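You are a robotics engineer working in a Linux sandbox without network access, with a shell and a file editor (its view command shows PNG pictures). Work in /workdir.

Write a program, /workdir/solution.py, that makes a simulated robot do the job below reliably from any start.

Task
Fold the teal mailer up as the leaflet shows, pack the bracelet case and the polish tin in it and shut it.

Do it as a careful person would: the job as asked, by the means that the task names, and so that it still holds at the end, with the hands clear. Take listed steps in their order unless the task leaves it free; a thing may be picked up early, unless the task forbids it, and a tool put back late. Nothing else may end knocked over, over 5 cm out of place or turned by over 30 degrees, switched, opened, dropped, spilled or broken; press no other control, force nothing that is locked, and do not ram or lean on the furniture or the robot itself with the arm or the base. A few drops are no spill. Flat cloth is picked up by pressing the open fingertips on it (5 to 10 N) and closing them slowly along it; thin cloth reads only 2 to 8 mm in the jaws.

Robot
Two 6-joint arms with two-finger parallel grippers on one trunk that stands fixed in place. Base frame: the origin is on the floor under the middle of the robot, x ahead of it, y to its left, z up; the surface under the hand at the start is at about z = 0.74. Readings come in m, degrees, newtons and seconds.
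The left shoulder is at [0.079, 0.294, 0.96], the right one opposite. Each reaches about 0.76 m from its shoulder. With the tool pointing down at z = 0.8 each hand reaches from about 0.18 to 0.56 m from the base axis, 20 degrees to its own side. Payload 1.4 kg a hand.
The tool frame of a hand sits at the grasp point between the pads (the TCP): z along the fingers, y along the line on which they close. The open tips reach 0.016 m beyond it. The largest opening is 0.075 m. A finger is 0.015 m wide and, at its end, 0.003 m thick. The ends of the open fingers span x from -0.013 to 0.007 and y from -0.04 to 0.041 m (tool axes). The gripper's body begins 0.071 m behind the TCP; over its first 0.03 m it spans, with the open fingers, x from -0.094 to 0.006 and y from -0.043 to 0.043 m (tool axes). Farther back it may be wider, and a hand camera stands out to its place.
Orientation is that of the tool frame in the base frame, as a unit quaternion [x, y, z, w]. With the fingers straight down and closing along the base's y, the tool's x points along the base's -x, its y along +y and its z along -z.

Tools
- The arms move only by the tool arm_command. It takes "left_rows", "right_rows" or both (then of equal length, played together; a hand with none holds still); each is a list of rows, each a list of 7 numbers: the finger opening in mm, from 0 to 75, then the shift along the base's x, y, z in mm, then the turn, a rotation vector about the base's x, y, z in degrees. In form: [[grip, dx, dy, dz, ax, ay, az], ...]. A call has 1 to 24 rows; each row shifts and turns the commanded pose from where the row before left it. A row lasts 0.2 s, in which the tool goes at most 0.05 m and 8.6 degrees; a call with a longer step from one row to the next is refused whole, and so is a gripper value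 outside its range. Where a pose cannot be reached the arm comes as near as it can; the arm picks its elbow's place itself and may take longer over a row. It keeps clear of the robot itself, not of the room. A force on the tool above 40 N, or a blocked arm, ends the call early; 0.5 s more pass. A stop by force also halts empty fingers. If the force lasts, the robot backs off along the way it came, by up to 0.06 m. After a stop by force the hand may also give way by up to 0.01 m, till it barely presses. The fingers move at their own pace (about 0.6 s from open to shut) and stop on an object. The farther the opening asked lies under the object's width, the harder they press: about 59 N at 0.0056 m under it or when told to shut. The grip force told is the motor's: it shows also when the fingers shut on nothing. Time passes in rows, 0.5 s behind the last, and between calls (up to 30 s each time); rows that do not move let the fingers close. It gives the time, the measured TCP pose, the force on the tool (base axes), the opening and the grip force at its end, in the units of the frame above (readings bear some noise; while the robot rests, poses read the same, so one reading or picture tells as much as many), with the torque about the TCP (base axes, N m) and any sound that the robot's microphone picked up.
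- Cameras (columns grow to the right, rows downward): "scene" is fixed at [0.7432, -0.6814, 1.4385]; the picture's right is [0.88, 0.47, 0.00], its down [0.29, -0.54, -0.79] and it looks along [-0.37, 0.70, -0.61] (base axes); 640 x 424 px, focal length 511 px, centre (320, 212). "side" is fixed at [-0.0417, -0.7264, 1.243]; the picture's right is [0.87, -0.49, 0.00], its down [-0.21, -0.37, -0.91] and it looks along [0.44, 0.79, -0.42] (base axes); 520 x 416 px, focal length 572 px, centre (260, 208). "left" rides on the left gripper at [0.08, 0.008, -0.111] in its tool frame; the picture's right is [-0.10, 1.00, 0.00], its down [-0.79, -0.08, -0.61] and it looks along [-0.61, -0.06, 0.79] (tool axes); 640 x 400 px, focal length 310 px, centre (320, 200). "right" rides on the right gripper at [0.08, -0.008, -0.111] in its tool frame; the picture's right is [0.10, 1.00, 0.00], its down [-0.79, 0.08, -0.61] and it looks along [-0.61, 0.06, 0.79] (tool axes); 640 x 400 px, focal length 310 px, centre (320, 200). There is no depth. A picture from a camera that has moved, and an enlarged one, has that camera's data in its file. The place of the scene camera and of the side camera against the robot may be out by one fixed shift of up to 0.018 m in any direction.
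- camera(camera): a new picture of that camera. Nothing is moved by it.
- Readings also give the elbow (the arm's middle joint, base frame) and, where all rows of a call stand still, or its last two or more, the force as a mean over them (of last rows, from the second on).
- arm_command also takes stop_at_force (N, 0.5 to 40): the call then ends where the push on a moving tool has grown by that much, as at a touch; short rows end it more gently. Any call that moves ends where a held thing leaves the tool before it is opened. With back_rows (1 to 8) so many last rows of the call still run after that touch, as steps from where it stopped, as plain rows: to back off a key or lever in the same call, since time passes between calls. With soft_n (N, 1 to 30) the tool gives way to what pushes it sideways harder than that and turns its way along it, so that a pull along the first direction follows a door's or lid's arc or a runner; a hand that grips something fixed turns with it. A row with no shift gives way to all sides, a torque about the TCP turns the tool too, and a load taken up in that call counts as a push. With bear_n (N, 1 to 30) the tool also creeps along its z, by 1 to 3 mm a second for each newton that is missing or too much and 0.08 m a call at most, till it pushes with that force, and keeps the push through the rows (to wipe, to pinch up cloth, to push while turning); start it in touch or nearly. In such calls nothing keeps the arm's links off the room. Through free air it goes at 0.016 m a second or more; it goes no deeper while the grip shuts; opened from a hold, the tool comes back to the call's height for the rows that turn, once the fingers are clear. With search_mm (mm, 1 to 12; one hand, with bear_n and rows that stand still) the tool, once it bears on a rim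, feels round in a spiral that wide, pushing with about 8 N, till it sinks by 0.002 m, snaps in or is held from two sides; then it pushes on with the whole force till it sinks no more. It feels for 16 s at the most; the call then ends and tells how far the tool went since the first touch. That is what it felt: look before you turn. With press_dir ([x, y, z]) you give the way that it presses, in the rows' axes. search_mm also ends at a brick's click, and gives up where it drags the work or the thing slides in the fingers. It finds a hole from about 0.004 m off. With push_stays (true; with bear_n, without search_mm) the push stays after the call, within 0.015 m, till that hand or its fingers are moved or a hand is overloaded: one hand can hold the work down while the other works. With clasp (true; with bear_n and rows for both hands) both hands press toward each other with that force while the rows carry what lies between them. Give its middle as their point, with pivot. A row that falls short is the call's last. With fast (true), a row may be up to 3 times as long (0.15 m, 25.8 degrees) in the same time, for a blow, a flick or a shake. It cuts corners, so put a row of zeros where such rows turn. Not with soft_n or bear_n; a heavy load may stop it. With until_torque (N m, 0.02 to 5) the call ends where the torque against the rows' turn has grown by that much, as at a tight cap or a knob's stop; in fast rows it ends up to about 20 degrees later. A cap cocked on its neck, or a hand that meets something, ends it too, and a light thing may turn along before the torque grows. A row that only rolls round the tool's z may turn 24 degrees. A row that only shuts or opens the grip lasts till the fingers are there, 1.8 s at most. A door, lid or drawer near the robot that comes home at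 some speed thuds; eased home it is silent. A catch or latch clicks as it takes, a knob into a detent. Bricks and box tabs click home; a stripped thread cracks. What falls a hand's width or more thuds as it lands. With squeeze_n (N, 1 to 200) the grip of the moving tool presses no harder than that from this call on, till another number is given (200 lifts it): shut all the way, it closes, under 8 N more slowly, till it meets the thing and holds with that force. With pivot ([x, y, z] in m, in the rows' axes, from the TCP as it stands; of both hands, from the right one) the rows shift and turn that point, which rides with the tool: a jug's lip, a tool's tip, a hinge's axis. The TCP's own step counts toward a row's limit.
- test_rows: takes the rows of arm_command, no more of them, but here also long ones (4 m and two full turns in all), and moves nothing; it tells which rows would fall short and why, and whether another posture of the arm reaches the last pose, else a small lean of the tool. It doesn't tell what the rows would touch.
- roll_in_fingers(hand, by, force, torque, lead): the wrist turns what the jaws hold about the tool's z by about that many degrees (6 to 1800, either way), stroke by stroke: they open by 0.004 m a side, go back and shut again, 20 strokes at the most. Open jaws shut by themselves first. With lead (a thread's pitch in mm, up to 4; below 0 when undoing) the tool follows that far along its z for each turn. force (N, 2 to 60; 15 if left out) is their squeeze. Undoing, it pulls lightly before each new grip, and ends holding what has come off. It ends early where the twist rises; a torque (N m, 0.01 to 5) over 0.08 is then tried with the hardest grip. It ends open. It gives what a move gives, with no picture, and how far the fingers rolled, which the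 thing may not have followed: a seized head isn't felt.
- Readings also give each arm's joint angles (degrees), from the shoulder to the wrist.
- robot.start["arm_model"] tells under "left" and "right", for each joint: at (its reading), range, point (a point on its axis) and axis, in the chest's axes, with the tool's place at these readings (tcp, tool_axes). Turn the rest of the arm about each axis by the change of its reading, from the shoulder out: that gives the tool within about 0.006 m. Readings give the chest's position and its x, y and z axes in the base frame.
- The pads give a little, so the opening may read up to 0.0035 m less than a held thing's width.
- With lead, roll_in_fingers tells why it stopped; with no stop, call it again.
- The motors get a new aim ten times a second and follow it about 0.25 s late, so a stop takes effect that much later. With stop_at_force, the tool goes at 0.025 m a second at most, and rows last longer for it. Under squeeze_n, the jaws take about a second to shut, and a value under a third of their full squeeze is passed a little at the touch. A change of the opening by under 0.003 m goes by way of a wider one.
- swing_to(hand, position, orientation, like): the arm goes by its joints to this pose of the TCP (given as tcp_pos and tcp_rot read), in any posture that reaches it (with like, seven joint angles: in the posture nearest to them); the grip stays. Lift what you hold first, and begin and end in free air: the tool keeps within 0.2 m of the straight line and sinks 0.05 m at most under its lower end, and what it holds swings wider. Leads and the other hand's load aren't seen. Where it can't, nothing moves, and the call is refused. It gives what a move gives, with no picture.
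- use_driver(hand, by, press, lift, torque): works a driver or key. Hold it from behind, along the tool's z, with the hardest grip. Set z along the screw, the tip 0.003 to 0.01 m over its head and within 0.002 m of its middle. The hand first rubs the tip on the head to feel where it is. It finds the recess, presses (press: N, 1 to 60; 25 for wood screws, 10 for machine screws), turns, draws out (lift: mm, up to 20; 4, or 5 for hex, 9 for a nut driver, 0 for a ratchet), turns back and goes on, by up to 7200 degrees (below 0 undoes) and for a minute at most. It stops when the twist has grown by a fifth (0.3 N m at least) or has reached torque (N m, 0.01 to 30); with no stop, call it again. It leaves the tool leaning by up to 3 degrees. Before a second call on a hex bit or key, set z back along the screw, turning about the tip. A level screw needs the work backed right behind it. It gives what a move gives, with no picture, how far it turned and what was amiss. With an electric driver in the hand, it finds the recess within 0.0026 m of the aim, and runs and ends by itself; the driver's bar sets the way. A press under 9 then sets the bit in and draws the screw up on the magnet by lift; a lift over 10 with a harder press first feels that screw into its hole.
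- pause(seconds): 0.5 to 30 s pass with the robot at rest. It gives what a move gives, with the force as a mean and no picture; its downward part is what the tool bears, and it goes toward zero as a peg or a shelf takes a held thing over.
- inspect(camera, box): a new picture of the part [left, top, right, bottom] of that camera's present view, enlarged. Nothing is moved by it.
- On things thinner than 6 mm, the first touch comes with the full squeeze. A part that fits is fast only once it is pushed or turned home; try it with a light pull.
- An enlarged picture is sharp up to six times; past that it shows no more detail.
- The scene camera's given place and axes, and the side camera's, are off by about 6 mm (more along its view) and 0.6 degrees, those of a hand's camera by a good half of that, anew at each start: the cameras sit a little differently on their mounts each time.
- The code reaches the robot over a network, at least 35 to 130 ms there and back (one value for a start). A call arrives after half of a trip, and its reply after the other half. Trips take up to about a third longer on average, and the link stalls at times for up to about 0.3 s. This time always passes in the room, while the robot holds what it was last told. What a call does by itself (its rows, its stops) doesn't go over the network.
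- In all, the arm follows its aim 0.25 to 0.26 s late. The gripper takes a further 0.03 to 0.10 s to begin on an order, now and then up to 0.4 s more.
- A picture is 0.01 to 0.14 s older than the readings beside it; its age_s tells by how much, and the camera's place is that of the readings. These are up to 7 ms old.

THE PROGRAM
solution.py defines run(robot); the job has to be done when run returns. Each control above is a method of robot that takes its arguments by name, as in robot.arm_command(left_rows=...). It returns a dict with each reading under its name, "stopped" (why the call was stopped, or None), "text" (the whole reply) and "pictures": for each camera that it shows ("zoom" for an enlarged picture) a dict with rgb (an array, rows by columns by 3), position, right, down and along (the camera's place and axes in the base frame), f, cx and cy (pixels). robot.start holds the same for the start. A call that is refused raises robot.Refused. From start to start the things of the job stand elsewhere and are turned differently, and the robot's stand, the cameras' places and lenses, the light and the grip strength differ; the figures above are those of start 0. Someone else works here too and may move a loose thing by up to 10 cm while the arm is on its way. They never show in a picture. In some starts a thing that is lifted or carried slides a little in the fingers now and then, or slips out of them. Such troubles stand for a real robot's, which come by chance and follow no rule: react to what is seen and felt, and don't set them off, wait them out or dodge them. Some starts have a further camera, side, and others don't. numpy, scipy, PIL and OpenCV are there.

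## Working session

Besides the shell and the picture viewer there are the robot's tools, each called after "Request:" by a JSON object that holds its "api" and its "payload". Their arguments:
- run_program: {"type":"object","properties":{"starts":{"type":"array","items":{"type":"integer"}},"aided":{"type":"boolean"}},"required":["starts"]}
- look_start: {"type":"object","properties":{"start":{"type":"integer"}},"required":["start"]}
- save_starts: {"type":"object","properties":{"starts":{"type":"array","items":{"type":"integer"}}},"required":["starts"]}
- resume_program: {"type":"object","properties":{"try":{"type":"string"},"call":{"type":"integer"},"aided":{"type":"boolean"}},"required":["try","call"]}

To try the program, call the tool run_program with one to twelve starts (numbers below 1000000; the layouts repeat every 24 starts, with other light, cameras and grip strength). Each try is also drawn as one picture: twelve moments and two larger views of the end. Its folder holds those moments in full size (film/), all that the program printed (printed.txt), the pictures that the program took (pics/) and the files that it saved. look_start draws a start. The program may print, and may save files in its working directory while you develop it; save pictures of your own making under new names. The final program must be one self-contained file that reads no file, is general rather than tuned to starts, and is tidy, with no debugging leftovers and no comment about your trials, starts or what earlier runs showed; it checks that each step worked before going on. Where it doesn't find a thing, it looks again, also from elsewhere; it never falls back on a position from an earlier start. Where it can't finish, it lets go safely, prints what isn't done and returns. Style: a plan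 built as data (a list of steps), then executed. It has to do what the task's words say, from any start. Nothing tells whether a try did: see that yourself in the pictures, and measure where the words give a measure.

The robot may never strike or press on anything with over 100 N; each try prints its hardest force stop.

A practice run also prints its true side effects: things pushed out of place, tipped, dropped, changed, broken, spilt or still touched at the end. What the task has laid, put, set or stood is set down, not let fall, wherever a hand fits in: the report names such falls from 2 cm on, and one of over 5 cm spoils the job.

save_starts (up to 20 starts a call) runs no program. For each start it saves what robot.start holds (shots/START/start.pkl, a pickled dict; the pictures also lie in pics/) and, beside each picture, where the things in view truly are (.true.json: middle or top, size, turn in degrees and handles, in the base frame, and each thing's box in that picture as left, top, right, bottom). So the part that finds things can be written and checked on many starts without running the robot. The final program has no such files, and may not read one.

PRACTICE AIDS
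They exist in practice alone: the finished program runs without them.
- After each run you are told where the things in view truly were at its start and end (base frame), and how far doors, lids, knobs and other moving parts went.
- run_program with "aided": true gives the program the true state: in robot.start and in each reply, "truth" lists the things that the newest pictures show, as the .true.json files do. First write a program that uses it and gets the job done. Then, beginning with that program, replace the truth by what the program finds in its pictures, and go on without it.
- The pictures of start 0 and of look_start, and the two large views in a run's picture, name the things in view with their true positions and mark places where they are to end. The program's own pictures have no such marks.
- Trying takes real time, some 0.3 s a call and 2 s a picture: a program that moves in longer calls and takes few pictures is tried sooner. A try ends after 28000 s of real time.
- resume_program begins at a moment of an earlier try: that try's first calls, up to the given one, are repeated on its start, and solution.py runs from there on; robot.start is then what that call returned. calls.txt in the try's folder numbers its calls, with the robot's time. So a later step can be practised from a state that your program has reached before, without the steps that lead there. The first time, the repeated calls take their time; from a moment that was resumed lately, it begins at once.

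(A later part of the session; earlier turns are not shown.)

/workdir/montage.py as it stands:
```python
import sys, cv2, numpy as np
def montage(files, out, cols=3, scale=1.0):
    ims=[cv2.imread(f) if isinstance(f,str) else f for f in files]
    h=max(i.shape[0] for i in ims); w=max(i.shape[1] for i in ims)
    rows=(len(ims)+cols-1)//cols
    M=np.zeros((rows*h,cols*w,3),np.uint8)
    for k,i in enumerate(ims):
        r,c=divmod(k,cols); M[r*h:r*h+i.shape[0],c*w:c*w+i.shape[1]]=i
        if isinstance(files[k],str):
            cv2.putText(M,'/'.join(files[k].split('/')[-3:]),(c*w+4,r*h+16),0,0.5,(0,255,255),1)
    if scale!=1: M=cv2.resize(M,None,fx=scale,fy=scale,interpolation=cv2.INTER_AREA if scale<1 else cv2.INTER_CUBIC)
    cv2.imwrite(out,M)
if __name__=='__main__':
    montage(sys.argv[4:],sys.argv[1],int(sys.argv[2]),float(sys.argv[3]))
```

```bash
cd /workdir; cat src/g_job.py; cat r.sh v.sh
```

```text
# ---------------------------------------------------------------- the job

class Job(Carrier):
    SIDE_HINGE = {'near side': (86, -42, 0), 'far side': (-86, -42, 0)}
    LID_PANELS = {'near wing': ((82.3, 205, 0), -V, N, (-40, 160), 0),
                  'far wing': ((-82.3, 200, 0), -N, V, (10, 160), 18),
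                  'flap': ((15, 243.5, 0), -N, V, (10, 160), 0)}

    def __init__(self, robot):
        super().__init__(robot)
        self.table, self.edge, self.done = Table(), None, set()
        self.things = {'bracelet case': Thing('bracelet case', 125, 42, red_tint),
                       'polish tin': Thing('polish tin', 52, 52, blue_tint)}
        self.attempt = 0

    # ---- checks

    def noted(self, what):
        return what in self.done

    def bent(self, name, least, most=125):
        return self.state.sigma(name) < Tracker.DOUBT and least <= self.state[name] <= most

    def work_place(self):
        """Square to the table, with the near side over its edge if the hands can work there."""
        x = np.clip(395, self.edge + 82, self.edge + 130) if self.edge > 240 else 385
        return np.array([0, x, 35 * self.front.side])

    def squared(self):
        return (abs(self.state['place'] - self.work_place()) < np.array([3, 6, 14]) * (1 + 0.3 * self.attempt)).all()

    def clearance(self, thing, pose):
        """The least distance of a thing at this pose from the blank's way to the work place and from the room for work."""
        moves = [self.state.place() @ M for phase in self.glide(self.work_place()) for M in phase]
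        swept, outline = np.concatenate([apply(M, CARD.points[::4]) for M in moves]), apply(pose, thing.outline)
        return min((outline[:, 1] * self.front.side).min() - 285, *(gap(swept, p) for p in np.r_[outline, pose[None, :3, 3]]))

    def is_aside(self, thing):
        return (thing.pose is not None and self.clearance(thing, thing.pose) > 8
                and (self.choose_grasp(self.front, thing, []) or (None, 90))[1] < 20)

    def all_aside(self):
        return all(map(self.is_aside, self.things.values()))

    def packed(self, name):
        thing = self.things[name]
        if thing.pose is None or name not in self.done:
            return False
        outline = apply(inv(self.state.place()), thing.footprint())
        return abs(outline[:, 0]).max() < 78 and abs(outline[:, 1]).max() < 60

    def latched(self):
        return self.link.clicks >= 2

    # ---- steps

    def get_bearings(self):
        """Find the blank, calibrate the cameras and joints on it, and map the table."""
        if self.attempt:
            self.park(self.front, self.back)
        views = {camera: self.link.picture(camera) for camera in self.fixed}
        _, mirror, *place = max(self.state.find_mailer(view, camera, (1, -1), np.array([430, 0])) for camera, view in views.items())
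        self.state.mirror[1, 1] = mirror
        self.state.expect('place', place, [2, 20, 20])
        self.back, self.front = (self.link.arms[name] for name in ('right', 'left')[::mirror])
        if not self.survey():
            raise Trouble('the blank was not found')
        seen = dict.fromkeys(self.link.arms, 0)

        def look(camera):
            view = self.link.picture(camera)
            if self.state.update(view, camera):
                self.state.prepare(view, camera)
                self.table.add(view, self.state['place'][1])
                seen[camera] = seen.get(camera, 0) + 1
        for arm in self.link.arms.values():
            self.state.find_lens(arm)
            look(arm.name)
        for near, apart, height, yaw, pitch in ((80, 170, 190, 0, 0), (50, 150, 130, 55, 20), (30, 170, 110, 80, -5)):
            _, x, y = self.state['place']
            ways = {}
            for arm in self.link.arms.values():
                spot = (np.clip(x - near, 290, 400), np.clip(arm.side * (y - 40 * mirror) + apart, 60, 330) * arm.side, TABLE + height)
                bulk = rot(-arm.side * yaw * Z) @ N
                ways[arm] = [way(self.local(hand(spot, bulk, lean(bulk, pitch))), 75)]
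            self.move(ways)
            for camera in self.link.arms:
                look(camera)
        self.park(self.front, self.back)
        for camera in self.fixed:
            look(camera)
        self.edge = self.table.edge()
        for thing in self.things.values():
            thing.edge = self.edge
        log('   edge', self.edge, np.array(self.table.edges).T, seen)  #dev
        if min(seen['left'], seen['right']) >= 2:
            self.done.add('bearings')

    def free_spot(self, thing, pitch, arms, ys, merit):
        """The best tool pose, by a merit of the thing's pose, at which these arms can set it down on a free spot."""
        others, options = [other for other in self.things.values() if other is not thing], []
        for x in np.arange(max(self.edge + 25 + thing.length / 2, 310), 545, 15):
            for y in ys:
                pose = frame(p=(x, y, TABLE + thing.HEIGHT))
                outline = apply(pose, thing.outline)
                room = min(gap(outline, p) for other in others for p in np.r_[other.footprint(), other.pose[None, :3, 3]])
                options.append((merit(pose) + 3 * min(room, 45), x, y))
        for _, x, y in sorted(options, reverse=True):
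            poses = [hand((x, y, TABLE + thing.HEIGHT - self.GRASP_DEPTH), N, lean(N, p)) for p in (pitch, 0, 20)]
            if arms[0].margin(poses[0], frame(p=Z * 70) @ poses[0]) > 2 and all(max(map(arm.margin, poses[1:])) > 4 for arm in arms[1:]):
                return poses[0]
        raise Trouble(f'there is no room for the {thing.name}')

    def shelve(self, thing):
        """Take a thing to the side of the front hand, by way of the middle if it lies on the other side."""
        def middle(pose):
            n, v, _ = apply(inv(self.state.place()), pose[:3, 3])
            return 5 * min(0, max(abs(n) - 100, abs(v) - 90)) - 0.3 * abs(pose[1, 3]) - 0.3 * abs(pose[0, 3] - 340)

        def aside(pose):
            around = apply(pose, np.concatenate([thing.outline * s for s in (0.4, 0.8, 1.25)]))
            return (4 * min(self.clearance(thing, pose), 25) - 60 * self.table.covered(around)
                    - 0.1 * np.linalg.norm(pose[:2, 3] - [390, 350 * self.front.side]))
        others = [other for other in self.things.values() if other is not thing]
        legs = [((self.front, self.front), np.arange(335, 460, 20) * self.front.side, aside)]
        if thing.pose[1, 3] * self.front.side < 0 and not self.choose_grasp(self.front, thing, others):
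            legs.insert(0, ((self.back, self.front), np.arange(-140, 141, 20), middle))
        for arms, ys, merit in legs:
            pitch = self.pick(arms[0], thing, others)
            pose = self.free_spot(thing, pitch, arms, ys, merit)
            self.set_down(arms[0], thing, lambda: pose, 40, 20)
            self.shift(arms[0], Z * 25, 75)
            self.sight(arms[0], thing)
            if arms[0] is self.back:
                self.park(self.back)

    def set_aside(self):
        for thing in self.things.values():
            self.find(thing)
        for thing in sorted(self.things.values(), key=lambda thing: -thing.pose[1, 3] * self.front.side):
            if not self.is_aside(thing):
                self.shelve(thing)
        self.rise(self.front, 110)
        self.disturb()
        self.survey()

    def square_blank(self):
        self.drag(self.work_place(), self.edge)
        self.park(self.front, self.back)
        self.survey()

    def lift_near_side(self):
        overhang = self.state['place'][1] - 143 < self.edge - 4
        self.pinch(self.front, 'near side', self.SIDE_HINGE['near side'], 57, V, *((26, -9) if overhang else (30, -2)))

    def lift_far_side(self):
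        self.pin(self.back, (-100, 55), V, -V, height=100)
        pose = self.grasp_wall(self.front, 'near side', -35, V, 28)
        self.hoist(self.front, 'near side', pose, {'far side': 42, 'near side': -13}, self.back)
        self.let_go(self.front)
        self.measure(self.front, 'far side', 18, 50)

    def fold_side(self, name):
        far = name == 'far side'
        if self.state[name] < 11:
            return self.lift_far_side() if far else self.lift_near_side()
        self.pin(self.back, (30 if far else -10, 95), V)
        self.crease(self.front, name, self.SIDE_HINGE[name], 57, V, 170 if self.state[name] > 60 else 160, 20 if far else 10)
        self.rise(self.back)

    def fold_ear(self, name):
        arm = self.front if 'front' in name else self.back
        holder, away = self.other(arm), -outward(name)
        if apply(self.pose(arm), TIP) @ away > -40:
            self.park(arm)
        self.pin(holder, (10, 90 * away[1]), away, height=100)
        self.ear(arm, name, 152 + 4 * self.attempt)
        self.rise(holder, 110)

    def lift_front_wall(self):
        self.park(self.back)
        pose = self.grasp_wall(self.front, 'near side', -10, V, -10)
        self.hoist(self.front, 'near side', pose, {'front wall': 45})
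        self.let_go(self.front)
        self.measure(self.front, 'front wall', 20, 60)

    def roll_front_wall(self):
        self.hover(self.front, way(hand((0, -200, 100), -N, lean(V, 20)), 0))
        self.pin(self.back, (0, 18), V, -V, 33, force=9, height=100)
        if self.roll_in(self.front, self.back):
            for name, angle in (('front wall', 90), ('wall top', 80), ('inner wall', 100), ('near side', 90), ('far side', 90),
                                ('near front ear', 90), ('far front ear', 90)):
                self.state.expect(name, angle, 1)
            self.done.add('rolled')
        self.disturb(8)
        self.survey()

    def click_tabs(self):
        self.latch(self.front, self.back, 6 + 1.5 * self.attempt)
        if self.latched():
            self.state.expect('wall top', 90, 0.1)
            self.state.expect('inner wall', 90, 0.1)

    def lift_back_wall(self):
        """Tip the tray back on its lid, then slide it to where the back hand can get round the lid."""
        goal = np.array([0, max(np.clip(self.edge + 190, 395, 415), self.edge + 85), 120 * self.front.side])
        pose = self.grasp_wall(self.front, 'near side', -10, V, 30)
        self.hoist(self.front, 'near side', pose, {'back wall': 50})
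        points = [way(M @ pose, 0) for phase in self.glide(goal) for M in phase]
        self.move({self.front: points})
        self.settle(self.front, points[-1])
        self.state.expect('place', goal, [2.5, 6, 6])
        self.let_go(self.front)
        self.rise(self.front, 130)
        self.measure(self.front, 'back wall', 16, 50)

    def fold_lid_panel(self, name, peak):
        self.sweep(self.back, name, *self.LID_PANELS[name], peak + 5 * self.attempt)

    def fold_back_wall(self):
        self.raise_lid(self.back, self.front)
        self.park(self.front, self.back)
        self.survey()

    def pack(self, name, v, bulk, roll):
        thing, arm = self.things[name], self.front
        others = [other for other in self.things.values() if other is not thing]
        if self.attempt:
            self.find(thing)
        if thing.pose[1, 3] * arm.side < 0:
            self.shelve(thing)
        self.rise(arm, 130)
        pitch = self.pick(arm, thing, others)

        def goal():
            spot = (0, v, 1 + thing.HEIGHT - self.GRASP_DEPTH + thing.width / 2 * sind(roll))
            return self.state.place() @ hand(spot, bulk, lean(bulk, pitch) + V * sind(roll)) @ self.state.mirror
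        self.set_down(arm, thing, goal, 80, 7)
        self.rise(arm, 110, 75)
        self.disturb(3)
        self.look(arm)
        if self.sight(arm, thing) is not None:
            self.done.add(name)

    def fold_lid(self):
        self.lower_lid(self.back, self.front)
        self.park(self.front, self.back)
        self.survey()
        self.done.add('lid down')

    def shut_lid(self):
        if self.attempt:
            self.state.expect('back wall', 83, 6)
            self.state.expect('flap', 55, 99)
            self.measure(self.front, 'lid', 55, 100)
            self.measure(self.front, 'flap', 55, 100)
        if self.state['back wall'] + self.state['lid'] < 115:
            self.fold_lid()
        if self.state['lid'] < 72:
            self.tuck(self.front, self.back, -55 + 3 * self.attempt)
        self.park(self.back)
        self.press_lid(self.front)
        self.hover(self.front, way(hand((70, 0, 150), -N), 75))
        self.look(self.front)
        verdicts = [self.boxed(self.front.name)]
        self.park(self.front)
        self.peek('end', at=(0, 0, 60), half=150)  #dev
        verdicts += [self.boxed(camera) for camera in self.fixed]
        if True in verdicts and False not in verdicts:
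            self.done.add('shut')

    def recover(self):
        """Let go, get the hands clear and find the mailer again."""
        for arm in self.link.arms.values():
            arm.command = arm.pose.copy()
            if arm.load is not None and arm.width > 20:
                self.shift(arm, -Z * np.clip(apply(self.pose(arm), TIP)[2] - 4, 0, 200), rows=8, stop_at_force=12)
            arm.load = None
            self.shift(arm, grip=min(75, arm.width + 12), rows=3, squeeze_n=200)
            self.withdraw(arm, 60)
            self.rise(arm, 170)
        self.park(self.front, self.back)
        self.disturb(8)
        self.state.loosen('creases', 2)
        self.survey()


# Each step: what it is for, how it is done, how one tells that it is done, and how often it may be tried.
PLAN = [
    ('find the blank', (Job.get_bearings,), (Job.noted, 'bearings'), 3),
    ('set the case and the tin aside', (Job.set_aside,), (Job.all_aside,), 6),
    ('square the blank', (Job.square_blank,), (Job.squared,), 6),
    ('fold the near side up', (Job.fold_side, 'near side'), (Job.bent, 'near side', 74), 15),
    ('fold the far side up', (Job.fold_side, 'far side'), (Job.bent, 'far side', 74), 7),
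    ('set the near side upright', (Job.fold_side, 'near side'), (Job.bent, 'near side', 74), 2),
    *[(f'fold the {ear} in', (Job.fold_ear, ear), (Job.bent, ear, 68), 3)
      for ear in ('near front ear', 'far front ear', 'near back ear', 'far back ear')],
    ('lift the front wall', (Job.lift_front_wall,), (Job.bent, 'front wall', 12), 3),
    ('roll the front wall over the ears', (Job.roll_front_wall,), (Job.noted, 'rolled'), 1),
    ('click the tabs home', (Job.click_tabs,), (Job.latched,), 4),
    ('lift the back wall', (Job.lift_back_wall,), (Job.bent, 'back wall', 10), 3),
    ('fold the near wing', (Job.fold_lid_panel, 'near wing', 166), (Job.bent, 'near wing', 84), 3),
    ('fold the far wing', (Job.fold_lid_panel, 'far wing', 166), (Job.bent, 'far wing', 84), 3),
    ('fold the flap', (Job.fold_lid_panel, 'flap', 110), (Job.bent, 'flap', 52), 3),
    ('fold the back wall up', (Job.fold_back_wall,), (Job.bent, 'back wall', 25), 2),
    ('pack the bracelet case', (Job.pack, 'bracelet case', 27, -N, 10), (Job.packed, 'bracelet case'), 5),
    ('pack the polish tin', (Job.pack, 'polish tin', -27, V, 0), (Job.packed, 'polish tin'), 5),
    ('lead the lid over', (Job.fold_lid,), (Job.noted, 'lid down'), 2),
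    ('tuck the flap in and shut the lid', (Job.shut_lid,), (Job.noted, 'shut'), 2),
]


def carry_out(job, action, check, tries):
    """Try a step till its check holds; returns None, or why it does not."""
    reason = 'it did not take'
    for job.attempt in range(tries):
        if check[0](job, *check[1:]):
            return None
        try:
            action[0](job, *action[1:])
        except Trouble as trouble:
            reason = str(trouble)
            log('!! trouble', reason)  #dev
            job.recover()
    return None if check[0](job, *check[1:]) else reason


#!/bin/bash
# r.sh [FROM [pattern [TO]]] : short log of all starts of the last run (S=start to pick one, R=run)
cd /workdir; n=${R:-$(ls -d runs/*|tail -1|cut -c6-8)}
for d in runs/${n}_start${S:-*}; do echo "== $d"; awk -v f=${1:-0} -v t=${3:-99999} '{c=$1; gsub(/[^0-9]/,"",c); if(c!="")k=c+0; if(k>=f&&k<=t)print}' $d/log.txt | grep -E "${2:->>|scan|^  \[|saved| 0\.00 |!!|##|^   }" | sed 's/ B\[.*//; s/  */ /g; s/ hand out of reach, approached as far as the arm can: row [0-9]* (row [0-9]*: the arm/ OOR/; s/\. / /g; s/\.\]/]/g' | awk '{k=$2 $3 $4; if($3=="OOR"&&k==p){n++;next} if(n)print "   (+" n ")"; n=0; p=k; print}' | cut -c1-150 | head -${H:-150}; done
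#!/bin/bash
# montage of v*.png of last run: v.sh cols scale [glob] [rundir]
cd /workdir; d=${4:-$(ls -d runs/*|tail -1)}; python3 montage.py pics/m.png ${1:-3} ${2:-0.7} $(ls $d/v${3:-*}.png)
```

```bash
cd /workdir; for s in 22 12 1 5 6; do grep -n "##" runs/068_start$s/log.txt | awk '{printf "%s | ", $0}' | cut -c1-900; echo; done; ls runs/068_start22 | tr '\n' ' '; cat src/y_dev.py
```

```text
1:## 0 find the blank t=0 | 16:## 1 set the case and the tin aside t=12 | 37:## 2 square the blank t=93 | 42:## 3 fold the near side up t=114 | 56:## 4 fold the far side up t=184 | 66:## 5 set the near side upright t=241 | 67:## 6 fold the near front ear in t=241 | 73:## 7 fold the far front ear in t=272 | 79:## 8 fold the near back ear in t=298 | 85:## 9 fold the far back ear in t=326 | 91:## 10 lift the front wall t=352 | 99:## 11 roll the front wall over the ears t=376 | 

1:## 0 find the blank t=0 | 16:## 1 set the case and the tin aside t=13 | 31:## 2 square the blank t=65 | 47:## 3 fold the near side up t=153 | 60:## 4 fold the far side up t=201 | 74:## 5 set the near side upright t=284 | 75:## 6 fold the near front ear in t=284 | 81:## 7 fold the far front ear in t=314 | 87:## 8 fold the near back ear in t=338 | 93:## 9 fold the far back ear in t=366 | 99:## 10 lift the front wall t=391 | 107:## 11 roll the front wall over the ears t=416 | 

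1:## 0 find the blank t=0 | 16:## 1 set the case and the tin aside t=14 | 37:## 2 square the blank t=100 | 51:## 3 fold the near side up t=171 | 64:## 4 fold the far side up t=224 | 74:## 5 set the near side upright t=283 | 75:## 6 fold the near front ear in t=283 | 81:## 7 fold the far front ear in t=314 | 87:## 8 fold the near back ear in t=340 | 93:## 9 fold the far back ear in t=368 | 99:## 10 lift the front wall t=394 | 109:## 11 roll the front wall over the ears t=418 | 

1:## 0 find the blank t=0 | 16:## 1 set the case and the tin aside t=13 | 44:## 2 square the blank t=120 | 49:## 3 fold the near side up t=141 | 62:## 4 fold the far side up t=193 | 72:## 5 set the near side upright t=250 | 73:## 6 fold the near front ear in t=250 | 79:## 7 fold the far front ear in t=274 | 85:## 8 fold the near back ear in t=299 | 91:## 9 fold the far back ear in t=328 | 97:## 10 lift the front wall t=353 | 105:## 11 roll the front wall over the ears t=377 | 118:## 12 click the tabs home t=420 | 

1:## 0 find the blank t=0 | 16:## 1 set the case and the tin aside t=14 | 31:## 2 square the blank t=67 | 39:## 3 fold the near side up t=113 | 52:## 4 fold the far side up t=164 | 79:## 5 set the near side upright t=255 | 80:## 6 fold the near front ear in t=255 | 86:## 7 fold the far front ear in t=281 | 92:## 8 fold the near back ear in t=306 | 98:## 9 fold the far back ear in t=336 | 104:## 10 lift the front wall t=362 | 118:## 11 roll the front wall over the ears t=390 | 131:## 12 click the tabs home t=435 | 147:## 13 lift the back wall t=513 | 153:## 14 fold the near wing t=541 | 163:## 15 fold the far wing t=582 | 177:## 16 fold the flap t=656 | 185:## 17 fold the back wall up t=690 | 190:## 18 pack the bracelet case t=719 | 199:## 19 pack the polish tin t=744 | 208:## 20 lead the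 lid over t=770 | 219:## 21 tuck the flap in and shut the lid t=802 | 

calls.txt data.txt film film.png log.txt o003_scene.png o005_left.png o007_right.png o009_left.png o010_right.png o012_left.png o013_right.png o015_left.png o016_right.png o018_scene.png o019_side.png o100_scene.png o102_left.png o104_right.png o116_scene.png o118_left.png o125_left.png o127_left.png o135_left.png o136_scene.png o141_left.png o151_left.png o157_left.png o170_left.png o175_left.png o185_left.png o192_left.png o200_left.png o206_left.png o214_left.png o220_right.png o228_right.png o234_right.png o242_right.png o246_left.png o258_left.png o259_scene.png o265_left.png o293_scene.png o294_side.png o296_scene.png pics printed.txt scan125.pkl scan135.pkl scan136.pkl scan151.pkl scan170.pkl scan185.pkl scan200.pkl scan214.pkl scan228.pkl scan242.pkl scan258.pkl scan259.pkl solution.py state100.pkl state116.pkl state152.pkl state186.pkl state19.pkl state201.pkl state215.pkl state229.pkl state243.pkl state259.pkl v049_set.png v071_set.png v094_set.png v148_peak.png v165_hoisted.png v182_peak.png v198_peak.png v212_peak.png v226_peak.png v240_peak.png v254_hoisted.png v271_c88_20.png v273_c86_55.png v275_c84_85.png v277_c62_50.png v279_c80_72.png v281_c84_92.png v285_c86_118.png v287_c87_142.png v290_pinched.png import pickle,io,base64,time
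np.set_printoptions(precision=1,suppress=True,linewidth=200)
LOG=open('log.txt','w'); CALLS=[0]; TRUTH={}; JOB=[None]; ROBOT=[None]; OVER=[True]
def log(*a):
    print(*[np.round(x,1) if isinstance(x,(np.ndarray,float)) else x for x in a],file=LOG); LOG.flush()
def short(n): return ''.join(w[0] for w in n.split()) if ' ' in n else n
class Spy:
    Refused=Exception
    def __init__(s,r): s.r=r; s.start=r.start; s.Refused=r.Refused; ROBOT[0]=s
    def __getattr__(s,name):
        def f(**k):
            r=getattr(s.r,name)(**k); CALLS[0]+=1; j=JOB[0]
            if r.get('truth'):
                t=r['truth']; t=t['things'] if isinstance(t,dict) else t
                if r.get('pictures'): TRUTH['new']={x['name']:x for x in t}; TRUTH.update(TRUTH['new'])
            ex=[l for l in r['text'].split('\n') if not l.startswith(('time:','left_','right_','chest ','stops so far','left joints allow','right joints allow','truth'))]
            if ex and name not in('camera','inspect'): log('  [%d]'%CALLS[0],' | '.join(ex)[:230])
            if 'time' in r: TRUTH['time']=r['time']
            return r
        return f
def true_angles(j,new=True):
    nf={'right':'near','left':'far'} if j.state.mirror[1,1]>0 else {'right':'far','left':'near'}; out={}
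    for n,x in (TRUTH.get('new',{}) if new else TRUTH).items():
        if n.startswith('teal mailer ') and 'now' in x:
            w=n[12:].replace('lid flap','flap').replace('lid wing','wing').split(); w[0]=nf.get(w[0],w[0]); out[' '.join(w)]=x['now']
    return out
_play=Link.play
def play(s,parts,*a):
    try: return _play(s,parts,*a)
    finally:
        j=JOB[0]
        for arm in parts: open('data.txt','a').write(repr([CALLS[0],arm.name,parts[arm][-1][0].tolist(),arm.pose.tolist(),arm.joints.tolist(),arm.force.tolist(),arm.torque.tolist(),apply(j.pose(arm),TIP).tolist(),arm.width,arm.squeeze])+'\n')
Link.play=play
_update=Tracker.update; SEEN={}
def update(s,view,camera):
    j=JOB[0]; arm=s.link.arms.get(camera); before=j.pose(arm) if arm else None; p0=s['place']; sh=_update(s,view,camera); ta=true_angles(j); txt=[]
    for n in CREASES:
        if n in ta and (abs(ta[n]-SEEN.get(n,0))>1.5 or abs(ta[n]-s[n])>4) and s.sigma(n)<15: txt.append('%s=%.0f/%.0f~%.0f'%(short(n),ta[n],s[n],s.sigma(n))); SEEN[n]=ta[n]
    m=TRUTH.get('new',{}).get('teal mailer')
    if m:
        tr=np.array([(m['yaw']+90)%180-90,m['centre'][0]*1000,m['centre'][1]*1000]); txt.append('B%s err%s'%(tr.round(),(s['place']-tr).round()))
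        if m['tilt']: txt.append('TILT %s'%m['tilt'])
    if arm: now=j.pose(arm); txt.append('d%s %.1f'%((apply(now,TIP)-apply(before,TIP)).round(),np.linalg.norm(rotvec(now[:3,:3]@before[:3,:3].T))))
    log(CALLS[0],camera,'%.2f'%sh,*txt)
    if OVER[0]:
        i,p,n,o,J=s.linearise(view,camera); im=np.uint8(view.rgb[...,::-1]).copy(); im[view.hidden>0]//=2
        for q,f in zip(p,o): cv2.circle(im,tuple(np.int32(q*8)),7,(0,0,255) if f else (0,255,255),-1,cv2.LINE_AA,3)
        cv2.imwrite('o%03d_%s.png'%(CALLS[0],camera),im[::-1,::-1] if arm else im)
    return sh
Tracker.update=update
def peek(j,tag,arm=None,at=None,half=170,cam='scene'):
    at=(apply(j.pose(arm),TIP) if arm else np.zeros(3)) if at is None else np.array(at,float)
    cam=cam if cam in j.fixed else 'scene'; v=j.fixed[cam]; P=apply(j.state.place(),at); p=v.project(P); w=half*v.focal/v.depth(P)
    view=j.link.picture(cam,[*np.maximum(p-[w,.66*w],0),*np.minimum(p+[w,.66*w],v.size)]); cv2.imwrite('v%03d_%s.png'%(CALLS[0],tag),np.uint8(view.rgb[...,::-1]))
    ta=true_angles(j); txt=['%s=%.0f'%(short(n),x) for n,x in ta.items() if abs(x-SEEN.get(n,0))>1.5]; SEEN.update(ta); m=TRUTH.get('new',{}).get('teal mailer',{})
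    log(CALLS[0],'>>',tag,*txt,'tilt %s'%m['tilt'] if m.get('tilt') else '',*(('F',(j.state.place()[:3,:3].T@arm.force).round(),'tip',apply(j.pose(arm),TIP).round(),'w',arm.width) if arm else ()))
Hands.peek=peek
Hands.peek_scan=lambda j,n,b,m:log('   scan',short(n),b,'true',true_angles(j,False).get(n),'margin',m)
def cheat(j):
    for n,x in true_angles(j,False).items(): j.state.expect(n,x,1)
def begin(robot,cls):
    j=JOB[0]=cls(Spy(robot)); return j
def save(j):
    class P(pickle.Pickler):
        def persistent_id(s,o):
            if o is ROBOT[0]: return 'robot'
            if isinstance(o,type) and globals().get(o.__name__) is o and o.__module__==Hands.__module__: return o.__name__
            if o is red_tint or o is blue_tint: return o.__name__
            if isinstance(o,np.ndarray) and o.size>50000 and o.dtype!=bool: return 'none'
    with open(f'state{CALLS[0]}.pkl','wb') as f: j.table.grid=None; P(f).dump((j,CALLS[0],SEEN)); j.table.grid=Table().grid
    log('saved',CALLS[0],'t',TRUTH.get('time'))
def restore(robot):
    spy=Spy(robot)
    class U(pickle.Unpickler):
        def persistent_load(s,p): return spy if p=='robot' else None if p=='none' else globals()[p]
    j,CALLS[0],seen=U(io.BytesIO(base64.b64decode(STATE))).load(); SEEN.update(seen); JOB[0]=j
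    if hasattr(j,'table'): j.table.grid=Table().grid
    return j
def peek_thing(j,t,score):
    x=TRUTH.get('new',{}).get(t.name); p=t.pose[:3,3]
    log('   thing',t.name[:3],'%.2f'%score,p[:2].round(),*(('err',(p-np.array(x['centre'])*1000-[0,0,8.5]).round(),'tilt',x['tilt']) if x else ()))
Hands.peek_thing=peek_thing
def steps_run(j,first=0,last=99):
    import traceback
    for i,(what,action,check,tries) in enumerate(PLAN):
        if first<=i<=last:
            log('##',i,what,'t=%.0f'%TRUTH.get('time',0)); c=CALLS[0]
            try: r=carry_out(j,action,check,tries)
            except Exception: r=traceback.format_exc()
            if CALLS[0]>c and not r: save(j)
            if r: log('!! FAILED',i,what,r); print('FAILED',i,what,r[-300:]); return False
    return True
_scan=Tracker.scan
def scan(s,view,camera,name,angles):
    j=JOB[0]; r=j.link.robot; j.link.robot=None
    keep={k:getattr(view,k) for k in('pose','given','focal','centre','size')}
    pickle.dump((dict(x=s.x,P=s.P,pivot=s.pivot,mirror=s.mirror),{n:a.__dict__ for n,a in s.link.arms.items()},keep,cv2.imencode('.png',np.uint8(view.rgb+.5))[1],camera,name,true_angles(j,False)),open('scan%03d.pkl'%CALLS[0],'wb'))
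    j.link.robot=r; return _scan(s,view,camera,name,angles)
Tracker.scan=scan
def resync(j,robot,call):
    CALLS[0]=call
    for a in j.link.arms.values(): a.read(robot.start); a.command=a.pose.copy(); a.grip=a.width
```

```bash
cd /workdir; sed -n '99,130p' runs/068_start22/log.txt | cut -c1-220; echo; sed -n '107,140p' runs/068_start12/log.txt | cut -c1-220; echo;  sed -n '105,150p' runs/068_start5/log.txt | cut -c1-220; echo; sed -n '118,260p' runs/068_start6/log.txt | cut -c1-220
```

```text
## 11 roll the front wall over the ears t=376
265 left 0.96 fw=19/20~0 fw=11/-0~0 B[ -2. 386.  36.] err[ 0.  3. -7.] d[ 2. -2.  5.] 1.0
271 >> c88_20 iw=6 wt=7 fw=90  F [ 5. -3. -0.] tip [  1. -59. 102.] w 0.0
273 >> c86_55 iw=0 fw=84  F [ 2. -1.  3.] tip [ -2. -53.  81.] w 53.5
275 >> c84_85 fw=90  F [ 1. -2. 10.] tip [ -4. -44.  77.] w 61.6
277 >> c62_50 fw=59  F [-1.  0. -2.] tip [  2. -92.  84.] w 41.3
279 >> c80_72 fw=75  F [-0. -1.  2.] tip [ -2. -60.  71.] w 57.9
281 >> c84_92 fw=65 iw=2  F [ 1. -5.  6.] tip [  1. -58.  52.] w 61.0
285 >> c86_118 fw=43  F [ 1. -1. -0.] tip [ -1. -50.  26.] w 50.0
287 >> c87_142 wt=13 fw=46 iw=6  F [-1.  1.  1.] tip [ -3. -50.  24.] w 37.0
290 >> pinched wt=6 fw=80 iw=-0  F [-0.  5. 12.] tip [-10. -34.  41.] w 1.7
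293 scene 0.00 fw=38/20~0 wt=17/-0~0 iw=4/-0~0 B[ -2. 388. -20.] err[ 0.  1. 49.]
294 side 0.00 fw=38/20~0 wt=17/-0~0 iw=4/-0~0 B[ -2. 388. -20.] err[ 0.  1. 49.]
   search 0.4 [ -3. 394. -32.]
296 scene 0.57 fw=38/19~3 wt=17/-0~3 iw=4/-0~3 B[ -2. 388. -20.] err[ 0.  4. -6.]
!! FAILED 11 roll the front wall over the ears it did not take

## 11 roll the front wall over the ears t=416
297 right 0.88 fw=20/22~1 fw=12/-0~0 B[ -5. 387. -36.] err[-0.  6. -2.] d[6. 1. 5.] 0.4
303 >> c88_20 iw=7 wt=8 fw=90 ffe=92  F [ 4. -2.  1.] tip [  1. -56. 105.] w 0.0
305 >> c86_55 iw=1 fw=84 ffe=88  F [-0.  0.  1.] tip [  2. -52.  77.] w 53.1
307 >> c84_85 fw=71  F [ 2. -3.  3.] tip [  1. -53.  53.] w 61.7
309 >> c62_50 fw=57  F [-0.  0. -1.] tip [  1. -92.  81.] w 42.3
311 >> c80_72 fw=82  F [ 2. -2.  3.] tip [  1. -53.  80.] w 58.5
313 >> c84_92 fw=70  F [ 4. -4.  7.] tip [  2. -53.  53.] w 61.0
317 >> c86_118 fw=43  F [ 1. -1.  0.] tip [ -0. -48.  25.] w 50.2
319 >> c87_142 wt=10 fw=47 iw=4  F [-0. -0.  3.] tip [ -1. -47.  23.] w 34.5
322 >> pinched wt=4 fw=79 iw=1  F [ 1.  3. 11.] tip [-10. -23.  40.] w 1.4
325 scene 0.00 fw=37/22~1 wt=17/-0~0 iw=5/-0~0 B[ -5. 400.  22.] err[ -0.  -7. -60.]
326 side 0.00 fw=37/22~1 wt=17/-0~0 iw=5/-0~0 B[ -5. 400.  22.] err[ -0.  -7. -60.]
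   search 0.6 [ -6. 406.  20.]
328 scene 0.85 fw=37/26~3 wt=17/2~3 B[ -5. 400.  22.] err[ 0.  7. -1.]
!! FAILED 11 roll the front wall over the ears it did not take

## 11 roll the front wall over the ears t=377
284 right 0.92 fw=20/22~0 fw=7/1~0 B[  2. 383. -19.] err[0. 1. 2.] d[ 0. -1.  5.] 0.6
290 >> c88_20 iw=7 wt=8 fw=91 ffe=92  F [ 2. -1. -0.] tip [  5. -59. 103.] w 0.1
292 >> c86_55 iw=14 wt=29 nfe=112 ffe=100  F [-0. -1.  4.] tip [  2. -51.  83.] w 53.0
294 >> c84_85 wt=61 nfe=101 ffe=107 fs=82  F [ 3. -1.  2.] tip [  0. -44.  58.] w 61.0
296 >> c62_50 iw=3 wt=36 fw=72 nfe=95 ffe=89  F [ 0. -0. -1.] tip [  4. -92.  82.] w 41.5
298 >> c80_72 wt=46 iw=9 fw=91 ffe=96  F [ 7. -2.  2.] tip [  2. -56.  68.] w 58.2
300 >> c84_92 wt=53 iw=34 nfe=97 fs=85  F [ 4. -2.  4.] tip [  2. -49.  49.] w 60.3
304 >> c86_118 iw=62 wt=60 nfe=93 ffe=93 fs=87  F [ 3. -1.  2.] tip [ -1. -44.  31.] w 49.8
306 >> c87_142 iw=80 fw=88 wt=67 ffe=90 nfe=90  F [ 6. -3.  3.] tip [ -2. -46.  19.] w 37.0
309 >> pinched fw=90 iw=118 wt=61  F [-2.  2.  0.] tip [  4. -63.   8.] w 5.2
312 scene 0.83 fw=52/90~1 wt=34/80~1 iw=63/100~1 ns=86/90~1 fs=84/90~1 B[  3. 379. -14.] err[-0.  3.  3.]
saved 312 t 419.6
## 12 click the tabs home t=420
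317 right 0.00 fw=51/90~1 wt=34/80~1 iw=63/100~1 fs=84/90~1 fw=7/1~0 B[  3. 380. -14.] err[-0.  2.  3.] d[-1.  0. -3.] 0.4
318 scene 0.93 fw=51/90~1 wt=34/80~1 iw=63/100~1 fs=84/90~1 fw=7/1~0 B[  3. 380. -14.] err[-0.  2.  2.]
319 right 0.00 fw=51/90~1 wt=34/80~1 iw=63/100~1 fs=84/90~1 fw=7/1~0 B[  3. 380. -14.] err[-0.  2.  2.] d[0. 0. 0.] 0.0
323 >> foot iw=113 fw=-0 wt=47 ffe=85 nfe=95  F [1. 2. 3.] tip [ -5. -99.   9.] w 39.7
328 scene 0.83 fw=20/90~1 wt=34/80~1 iw=68/100~1 nfe=95/90~1 fs=83/90~1 B[  3. 381. -14.] err[-0.  3.  2.]
330 right 0.49 fw=20/90~1 wt=34/80~1 iw=68/100~1 nfe=95/90~1 fs=83/89~1 B[  3. 381. -14.] err[-0.  3.  2.] d[3. 4. 0.] 0.1
334 >> top fw=16  F [-0. -1.  1.] tip [ -3. -64.  32.] w 0.0
340 right 0.00 fw=16/90~1 wt=34/80~1 iw=68/100~1 nfe=95/90~1 fs=83/89~1 fw=7/1~0 B[  3. 382. -14.] err[-0.  2.  2.] d[-1. -2. -0.] 0.1
341 scene 0.92 fw=16/90~1 wt=34/80~1 iw=68/100~1 nfe=95/90~1 fs=83/89~1 fw=7/1~0 B[  3. 382. -14.] err[-1. -0.  1.]
342 right 0.00 fw=16/90~1 wt=34/80~1 iw=68/100~1 nfe=95/90~1 fs=83/89~1 fw=7/1~0 B[  3. 382. -14.] err[-1. -0.  1.] d[0. 0. 0.] 0.0
346 >> foot fw=3 wt=28 iw=59  F [-1.  4.  4.] tip [ -7. -96.   8.] w 40.2
351 scene 0.89 fw=13/90~1 wt=28/80~1 iw=58/100~1 fs=83/89~1 ffe=86/90~1 B[  3. 384. -14.] err[-0.  2.  2.]
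353 right 0.46 fw=13/91~0 wt=28/80~1 iw=58/100~1 fs=83/88~0 ffe=86/90~1 B[  3. 384. -14.] err[-0.  3.  2.] d[ 2.  2. -0.] 0.2
357 >> top  F [0. 0. 2.] tip [ -5. -64.  27.] w 0.0
363 right 0.00 fw=13/91~0 wt=28/80~1 iw=58/100~1 fs=83/88~0 ffe=86/90~1 fw=7/1~0 B[  3. 384. -15.] err[-0.  3.  3.] d[-1. -1. -0.] 0.1
364 scene 0.92 fw=13/91~0 wt=28/80~1 iw=58/100~1 fs=83/88~0 ffe=86/90~1 fw=7/1~0 B[  3. 384. -15.] err[-1.  0.  1.]
365 right 0.00 fw=13/91~0 wt=28/80~1 iw=58/100~1 fs=83/88~0 ffe=86/90~1 fw=7/1~0 B[  3. 384. -15.] err[-1.  0.  1.] d[0. 0. 0.] 0.0
369 >> foot fw=-0 wt=14 iw=39 ffe=67  F [-0.  2.  4.] tip [ -14. -113.    9.] w 39.4
374 scene 0.88 fw=12/91~0 wt=26/80~1 iw=54/100~1 fs=82/88~0 ffe=72/90~1 B[  3. 386. -15.] err[-0.  2.  2.]
376 right 0.46 fw=12/91~0 wt=26/80~1 iw=54/100~1 fs=82/88~0 ffe=72/90~1 B[  3. 386. -15.] err[-0.  3.  2.] d[1. 1. 0.] 0.4
380 >> top fs=84  F [1. 0. 1.] tip [ -6. -63.  22.] w 0.1
386 right 0.00 fw=12/91~0 wt=26/80~1 iw=54/100~1 ffe=72/90~1 fw=7/1~0 B[  3. 389. -15.] err[-0. -0.  2.] d[-0. -1.  0.] 0.2
387 scene 0.92 fw=12/91~0 wt=26/80~1 iw=54/100~1 ffe=72/90~1 fw=7/1~0 B[  3. 389. -15.] err[-1. -1.  1.]
388 right 0.00 fw=12/91~0 wt=26/80~1 iw=54/100~1 ffe=72/90~1 fw=7/1~0 B[  3. 389. -15.] err[-1. -1.  1.] d[0. 0. 0.] 0.0
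392 >> foot fw=-0 iw=51  F [-1.  5.  4.] tip [ -13. -108.    9.] w 40.0
397 scene 0.89 fw=12/91~0 wt=26/80~1 iw=54/100~1 ffe=72/90~1 B[  3. 392. -16.] err[0. 3. 2.]
399 right 0.48 fw=12/91~0 wt=26/80~1 iw=54/100~1 ffe=72/90~1 B[  3. 392. -16.] err[0. 3. 2.] d[ 0.  1. -1.] 0.1
403 >> top ffe=70 fs=88  F [-0. -1.  1.] tip [ -7. -64.  18.] w 0.1
!! FAILED 12 click the tabs home it did not take

## 11 roll the front wall over the ears t=390
272 left 0.97 fw=20/20~0 fw=8/0~0 B[  1. 461.  43.] err[ 1. -8.  6.] d[3. 1. 6.] 0.6
278 >> c88_20 iw=6 wt=7 fw=90 ffe=92 nfe=90  F [-1. -1.  1.] tip [ -0. -61. 102.] w 0.0
280 >> c86_55 iw=14 wt=27 ffe=97 nfe=100  F [ 3. -1.  4.] tip [ -4. -55.  85.] w 53.0
282 >> c84_85 wt=60 ffe=106 nfe=93 fs=81  F [ 3. -0.  2.] tip [ -4. -45.  59.] w 62.0
284 >> c62_50 iw=4 wt=38 fw=72 nfe=88 ffe=90  F [-1.  0. -1.] tip [ -1. -93.  83.] w 41.7
286 >> c80_72 wt=47 iw=8 fw=90 ffe=93 nfe=90  F [ 2. -1.  2.] tip [ -3. -58.  70.] w 58.5
288 >> c84_92 wt=71 iw=15 ffe=96 nfe=94 fs=87  F [ 8. -3.  3.] tip [ -3. -49.  50.] w 60.6
292 >> c86_118 iw=18 wt=101 ffe=91 nfe=91 fs=90 ns=90  F [ 8. -3.  2.] tip [ -5. -47.  30.] w 50.0
294 >> c87_142 iw=42  F [ 6. -3.  3.] tip [ -7. -49.  21.] w 34.7
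297 >> pinched iw=106 wt=74 fs=89  F [-2.  2. -1.] tip [ -0. -64.   8.] w 5.7
300 scene 0.86 wt=73/79~1 iw=106/100~1 B[  1. 458.  42.] err[ 1. -4.  8.]
saved 300 t 435.3
## 12 click the tabs home t=435
!! trouble the right hand did not get to its place
309 scene 0.90 wt=73/80~2 iw=106/99~2 fw=8/1~2 B[  1. 457.  41.] err[ 1. -5.  9.]
   resync left 19.4 3.8
315 left 0.89 wt=73/80~2 iw=106/99~2 fbe=88/88~1 B[  1. 462.  45.] err[  1. -10.   5.] d[ 0.  4. -6.] 0.5
319 >> foot  F [-1.  5.  2.] tip [-10. -91.   5.] w 40.1
324 scene 0.88 wt=73/80~2 iw=106/99~2 B[  1. 469.  52.] err[ 1. -5.  9.]
326 left 0.90 wt=73/80~2 iw=106/99~2 B[  1. 469.  52.] err[ 1. -5.  9.] d[-4. -3.  1.] 0.4
330 >> top  F [ 5. -1. 15.] tip [ -2. -61.  57.] w 0.0
336 left 0.92 wt=73/81~2 iw=106/99~2 B[  0. 476.  55.] err[  1. -10.   6.] d[ 6.  1. -1.] 0.8
340 >> foot iw=102 wt=78  F [-2.  7.  1.] tip [-14. -98.   5.] w 39.9
345 scene 0.85 wt=79/81~2 iw=100/99~2 B[  1. 485.  65.] err[ 1. -5.  9.]
347 left 0.86 B[  1. 485.  65.] err[ 1. -5.  9.] d[-2. -0. -0.] 0.3
  [350] heard: click, click
351 >> top wt=88 iw=91  F [ 7. -3. 14.] tip [ -3. -59.  54.] w 0.2
saved 352 t 512.8
## 13 lift the back wall t=513
354 left 0.78 B[  0. 486.  65.] err[ 2. -7.  6.] d[ 0. -4.  1.] 0.9
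362 >> hoisted bw=48 tilt 49 F [-4.  4.  1.] tip [91. 33. 74.] w 1.0
369 left 0.85 B[ -1. 436. 115.] err[ 2. -9.  4.] d[-3. -2. -0.] 1.1
   scan bw 17.5 true 17.9 margin 87.3
saved 369 t 541.0
## 14 fold the near wing t=541
   resync right 15.5 2.5
375 right 0.89 bw=18/16~0 B[ -1. 437. 115.] err[ 2. -7.  5.] d[ 4.  5. -6.] 1.1
379 >> under  F [ 1. -3. -2.] tip [123. 206.   7.] w 0.1
   trim [0.7 3.6 7.3] [0.7 4.6 3.9]
392 >> peak nw=172 tilt 16 F [-1. -2.  0.] tip [ 47. 201.   6.] w 0.1
396 right 0.00 B[  0. 446. 114.] err[  1. -16.   6.] TILT 9 d[-0.  0.  1.] 0.3
397 scene 0.87 B[  0. 446. 115.] err[ 1. -7.  8.]
   scan nw 102.5 true 102.0 margin 7.2
saved 397 t 581.9
## 15 fold the far wing t=582
402 right 0.91 B[  0. 448. 114.] err[ 1. -9.  8.] d[-0. -2. -1.] 0.4
406 >> under  F [7. 3. 0.] tip [-122.  210.   11.] w 0.1
   trim [-1.1 -4.3 21.5] [ 1.  -2.7  5.5]
419 >> peak nw=102 tilt 16 F [-2.  1. -1.] tip [-49. 202.   4.] w 0.1
423 right 0.48 B[  5. 432. 120.] err[-1. -5.  6.] d[-2. 12.  1.] 3.4
   scan fw 5.0 true 7.8 margin 16.2
428 right 0.91 B[  5. 432. 120.] err[ 1. -8.  7.] d[5. 4. 0.] 1.7
432 >> under  F [3. 2. 0.] tip [-124.  209.   12.] w 0.1
   trim [12.8  7.8  3.3] [ 2.6  5.  -3.2]
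445 >> peak fw=172 tilt 16 F [-4. -2.  4.] tip [-49. 195.  10.] w 0.1
449 right 0.88 B[  9. 423. 123.] err[ 1. -9.  7.] d[ 5. 12. -2.] 4.3
   scan fw 102.5 true 102.4 margin 16.8
saved 449 t 656.2
## 16 fold the flap t=656
454 right 0.90 bw=17/13~1 lid=-0/4~1 B[  9. 423. 123.] err[ 1. -9.  9.] d[-0.  2.  3.] 0.9
458 >> under  F [-3.  1. -2.] tip [ 14. 281.   7.] w 0.1
   trim [3.3 7.  0.5] [0.5 1.1 0.9]
469 >> peak flap=114 fw=102 tilt 17 F [-3.  2. -1.] tip [ 15. 233.  34.] w 0.1
473 right 0.91 B[  9. 423. 125.] err[ 2. -9.  9.] d[1. 2. 0.] 0.4
   scan flap 72.5 true 66.0 margin 11.2
saved 473 t 690.3
## 17 fold the back wall up t=690
478 right 0.81 bw=17/13~1 lid=-0/4~1 flap=66/69~1 B[  9. 424. 124.] err[ 2. -7. 13.] d[5. 2. 1.] 0.4
484 >> up lid=26 bw=82 fbe=90 tilt 4 F [3. 5. 2.] tip [ -3.  35. 169.] w 0.1
488 scene 0.82 bw=32/30~1 B[ 11. 427. 131.] err[ 2. -8.  7.]
saved 488 t 719.2
## 18 pack the bracelet case t=719
   thing bra 0.77 [564. 354.] err [-12.  11.   0.] tilt 0
   thing bra 0.84 [561. 356.] err [-15.  13.   0.] tilt 0
501 left 0.88 lid=10/13~1 B[ 11. 427. 131.] err[ 2. -8.  7.] d[ 1. -1.  1.] 0.4
   in hand 0.8 [0.7 0.7 0. ] 41.5
508 >> set  F [ 0. -0.  3.] tip [-1. 26.  8.] w 41.5
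512 left 0.87 B[ 11. 427. 130.] err[ 2. -6.  7.] d[2. 0. 1.] 0.4
   thing bra 0.87 [431. 111.] err [-6.  8. -2.] tilt 0
saved 513 t 743.8
## 19 pack the polish tin t=744
   thing pol 0.79 [389. 358.] err [-15.   8.   0.] tilt 0
   thing pol 0.79 [389. 358.] err [-15.   8.   0.] tilt 0
526 left 0.82 B[ 11. 427. 130.] err[ 2. -6.  6.] d[-2. -1. -1.] 0.6
   in hand 0.8 [-4.6 -0.6 -0. ] 50.1
533 >> set  F [ 0. -0.  2.] tip [ -0. -31.   4.] w 50.1
537 left 0.85 B[ 11. 427. 130.] err[ 2. -5.  6.] d[ 1.  1. -0.] 0.3
   thing pol 0.80 [417. 163.] err [-6.  6. -2.] tilt 0
saved 538 t 769.7
## 20 lead the lid over t=770
540 left 0.82 B[ 11. 427. 130.] err[ 1. -5.  7.] d[2. 1. 1.] 0.6
544 right 0.84 B[ 11. 427. 130.] err[ 2. -5.  6.] d[-1.  0.  0.] 1.0
547 >> a90 lid=16 bw=76  F [ 6.  1. -1.] tip [  1.  78. 166.] w 0.1
549 >> a112 lid=24 bw=90  F [11.  4. -2.] tip [  0.  21. 158.] w 0.1
551 >> a133 lid=45  F [4. 2. 1.] tip [ -0. -10. 137.] w 0.1
554 >> a148 lid=62  F [8. 5. 1.] tip [ -1. -28. 113.] w 0.1
556 >> a162 lid=77  F [-9. -4.  1.] tip [ -2. -37.  90.] w 0.1
560 scene 0.00 lid=45/45~8 nbe=90/94~0 B[ 11. 427. 130.] err[ 2. -5.  6.]
561 side 0.46 lid=45/50~2 B[ 11. 427. 130.] err[ 2. -8.  8.]
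saved 561 t 801.9
## 21 tuck the flap in and shut the lid t=802
563 right 0.00 bw=50/79~2 lid=45/50~2 B[ 11. 427. 130.] err[ 2. -8.  8.] d[1. 0. 1.] 0.4
564 scene 0.00 bw=50/79~2 lid=45/50~2 B[ 11. 427. 130.] err[ 2. -8.  8.]
565 side 0.00 bw=50/79~2 lid=45/50~2 B[ 11. 427. 130.] err[ 2. -8.  8.]
   search 0.2 [-45. 642. 224.]
   search 0.6 [ 24. 434. 136.]
568 side 0.00 bw=50/79~4 lid=45/50~3 B[ 11. 427. 130.] err[13.  7.  6.]
573 left 0.00 bw=7/87~2 lid=64/62~5 flap=88/66~7 B[ 10. 416. 193.] err[  3.   3. -55.] d[-1. -0.  0.] 0.4
574 scene 0.50 bw=7/87~2 lid=64/57~4 flap=88/59~5 B[ 10. 416. 193.] err[  2.   2. -51.]
575 left 0.00 bw=7/87~2 lid=64/57~4 flap=88/59~5 B[ 10. 416. 193.] err[  2.   2. -51.] d[0. 0. 0.] 0.0
576 >> cradle  F [3. 2. 1.] tip [-4. 44. 74.] w 74.9
583 >> bent lid=69 bw=2  F [ 1. -2.  0.] tip [ -1. -55.  67.] w 0.2
   trim [ 2.4 -0.1  1.7] [0.8 0.3 0.5] [ 6.1 -2.1 -2.5] [0.9 0.4 0.3]
586 >> in lid=79 flap=70 bw=-0  F [-0.  0. -0.] tip [ -0. -54.  63.] w 0.2
   trim [ 3.4 -1.7 -0.5] [ 0.1 -1.2 -0.3] [ 7.7  2.2 -4.5] [ 1.1  3.4 -3.9]
588 >> off  F [0. 1. 4.] tip [-1. 32. 63.] w 74.8
589 left 0.00 bw=-0/87~2 B[  8. 416. 200.] err[  4.   2. -58.] d[0. 0. 0.] 0.0
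590 scene 0.00 bw=-0/87~2 B[  8. 416. 200.] err[  4.   2. -58.]
591 side 0.00 bw=-0/87~2 B[  8. 416. 200.] err[  4.   2. -58.]
592 right 0.00 bw=-0/87~2 B[  8. 416. 200.] err[  4.   2. -58.] d[0. 0. 0.] 0.0
594 left 0.00 bw=-0/87~2 B[  8. 416. 200.] err[  4.   2. -58.] d[0. 0. 0.] 0.0
!! trouble the flap could not be seen
602 scene 0.00 bw=14/87~3 lid=42/80~5 B[  9. 416. 200.] err[  3.   2. -58.]
603 side 0.00 bw=14/87~3 lid=42/80~5 B[  9. 416. 200.] err[  3.   2. -58.]
   search 0.5 [ 15. 422. 144.]
605 scene 0.00 bw=14/87~4 lid=42/80~6 B[  9. 416. 200.] err[  6.   6. -56.]
   search 0.3 [ 12. 402. 168.]
607 side 0.00 bw=14/87~4 lid=42/80~6 B[  9. 416. 200.] err[  3. -14. -32.]
608 left 0.00 bw=14/83~6 B[  9. 416. 200.] err[  3.   2. -58.] d[0. 0. 0.] 0.0
609 scene 0.00 bw=14/83~6 B[  9. 416. 200.] err[  3.   2. -58.]
610 side 0.46 bw=14/83~6 B[  9. 416. 200.] err[  1.   3. -59.]
   scan lid 77.5 true 42.0 margin 0.2
611 right 0.00 bw=14/83~6 B[  9. 416. 200.] err[  1.   3. -59.] d[ 0.  0. -0.] 0.0
613 left 0.00 bw=14/83~6 B[  9. 416. 200.] err[  1.   3. -59.] d[ 0.  0. -0.] 0.0
614 left 0.00 bw=14/83~6 lid=42/78~3 B[  9. 416. 200.] err[  1.   3. -59.] d[0. 0. 0.] 0.0
615 scene 0.00 bw=14/83~6 B[  9. 416. 200.] err[  1.   3. -59.]
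616 side 0.00 bw=14/83~6 lid=42/78~3 B[  9. 416. 200.] err[  1.   3. -59.]
617 right 0.00 bw=14/83~6 lid=42/78~3 B[  9. 416. 200.] err[  1.   3. -59.] d[0. 0. 0.] 0.0
  [618] left hand out of reach, approached as far as the arm can: row 3 (row 3: joint 4 at its end (1 is at the shoulder); short by 0.018 m and 0.0 degrees)
619 left 0.00 bw=14/83~6 lid=42/78~3 B[  9. 416. 200.] err[  1.   3. -59.] d[0. 0. 0.] 0.0
!! trouble the flap could not be seen
  [621] left hand out of reach, approached as far as the arm can: row 1 (row 1: joint 4 at its end (1 is at the shoulder); short by 0.008 m and 0.0 degrees)
```

```bash
cd /workdir; python3 montage.py pics/m.png 3 0.7 $(ls runs/068_start22/v2[7-9]*.png); cat dat.sh
```

```text
#!/bin/bash
cd /workdir; python3 - $1 $2 ${3:-$(ls -d runs/*|tail -1)} <<'Q'
import numpy as np,sys
np.set_printoptions(precision=0,suppress=True,linewidth=200)
for l in open(sys.argv[3]+'/data.txt'):
    n,side,cmd,pose,q,F,tq,tip,w,sq=eval(l); cmd,pose=np.array(cmd),np.array(pose); t=lambda M:M[:3,3]+16*M[:3,2]
    if int(sys.argv[1])<=n<=int(sys.argv[2]): print(n,side[0],'tip',np.array(tip),'lag',t(cmd)-t(pose),'q',np.array(q),'F',np.array(F),'T',np.array(tq)*10,'w %.1f %.0f'%(w,sq))
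Q
```

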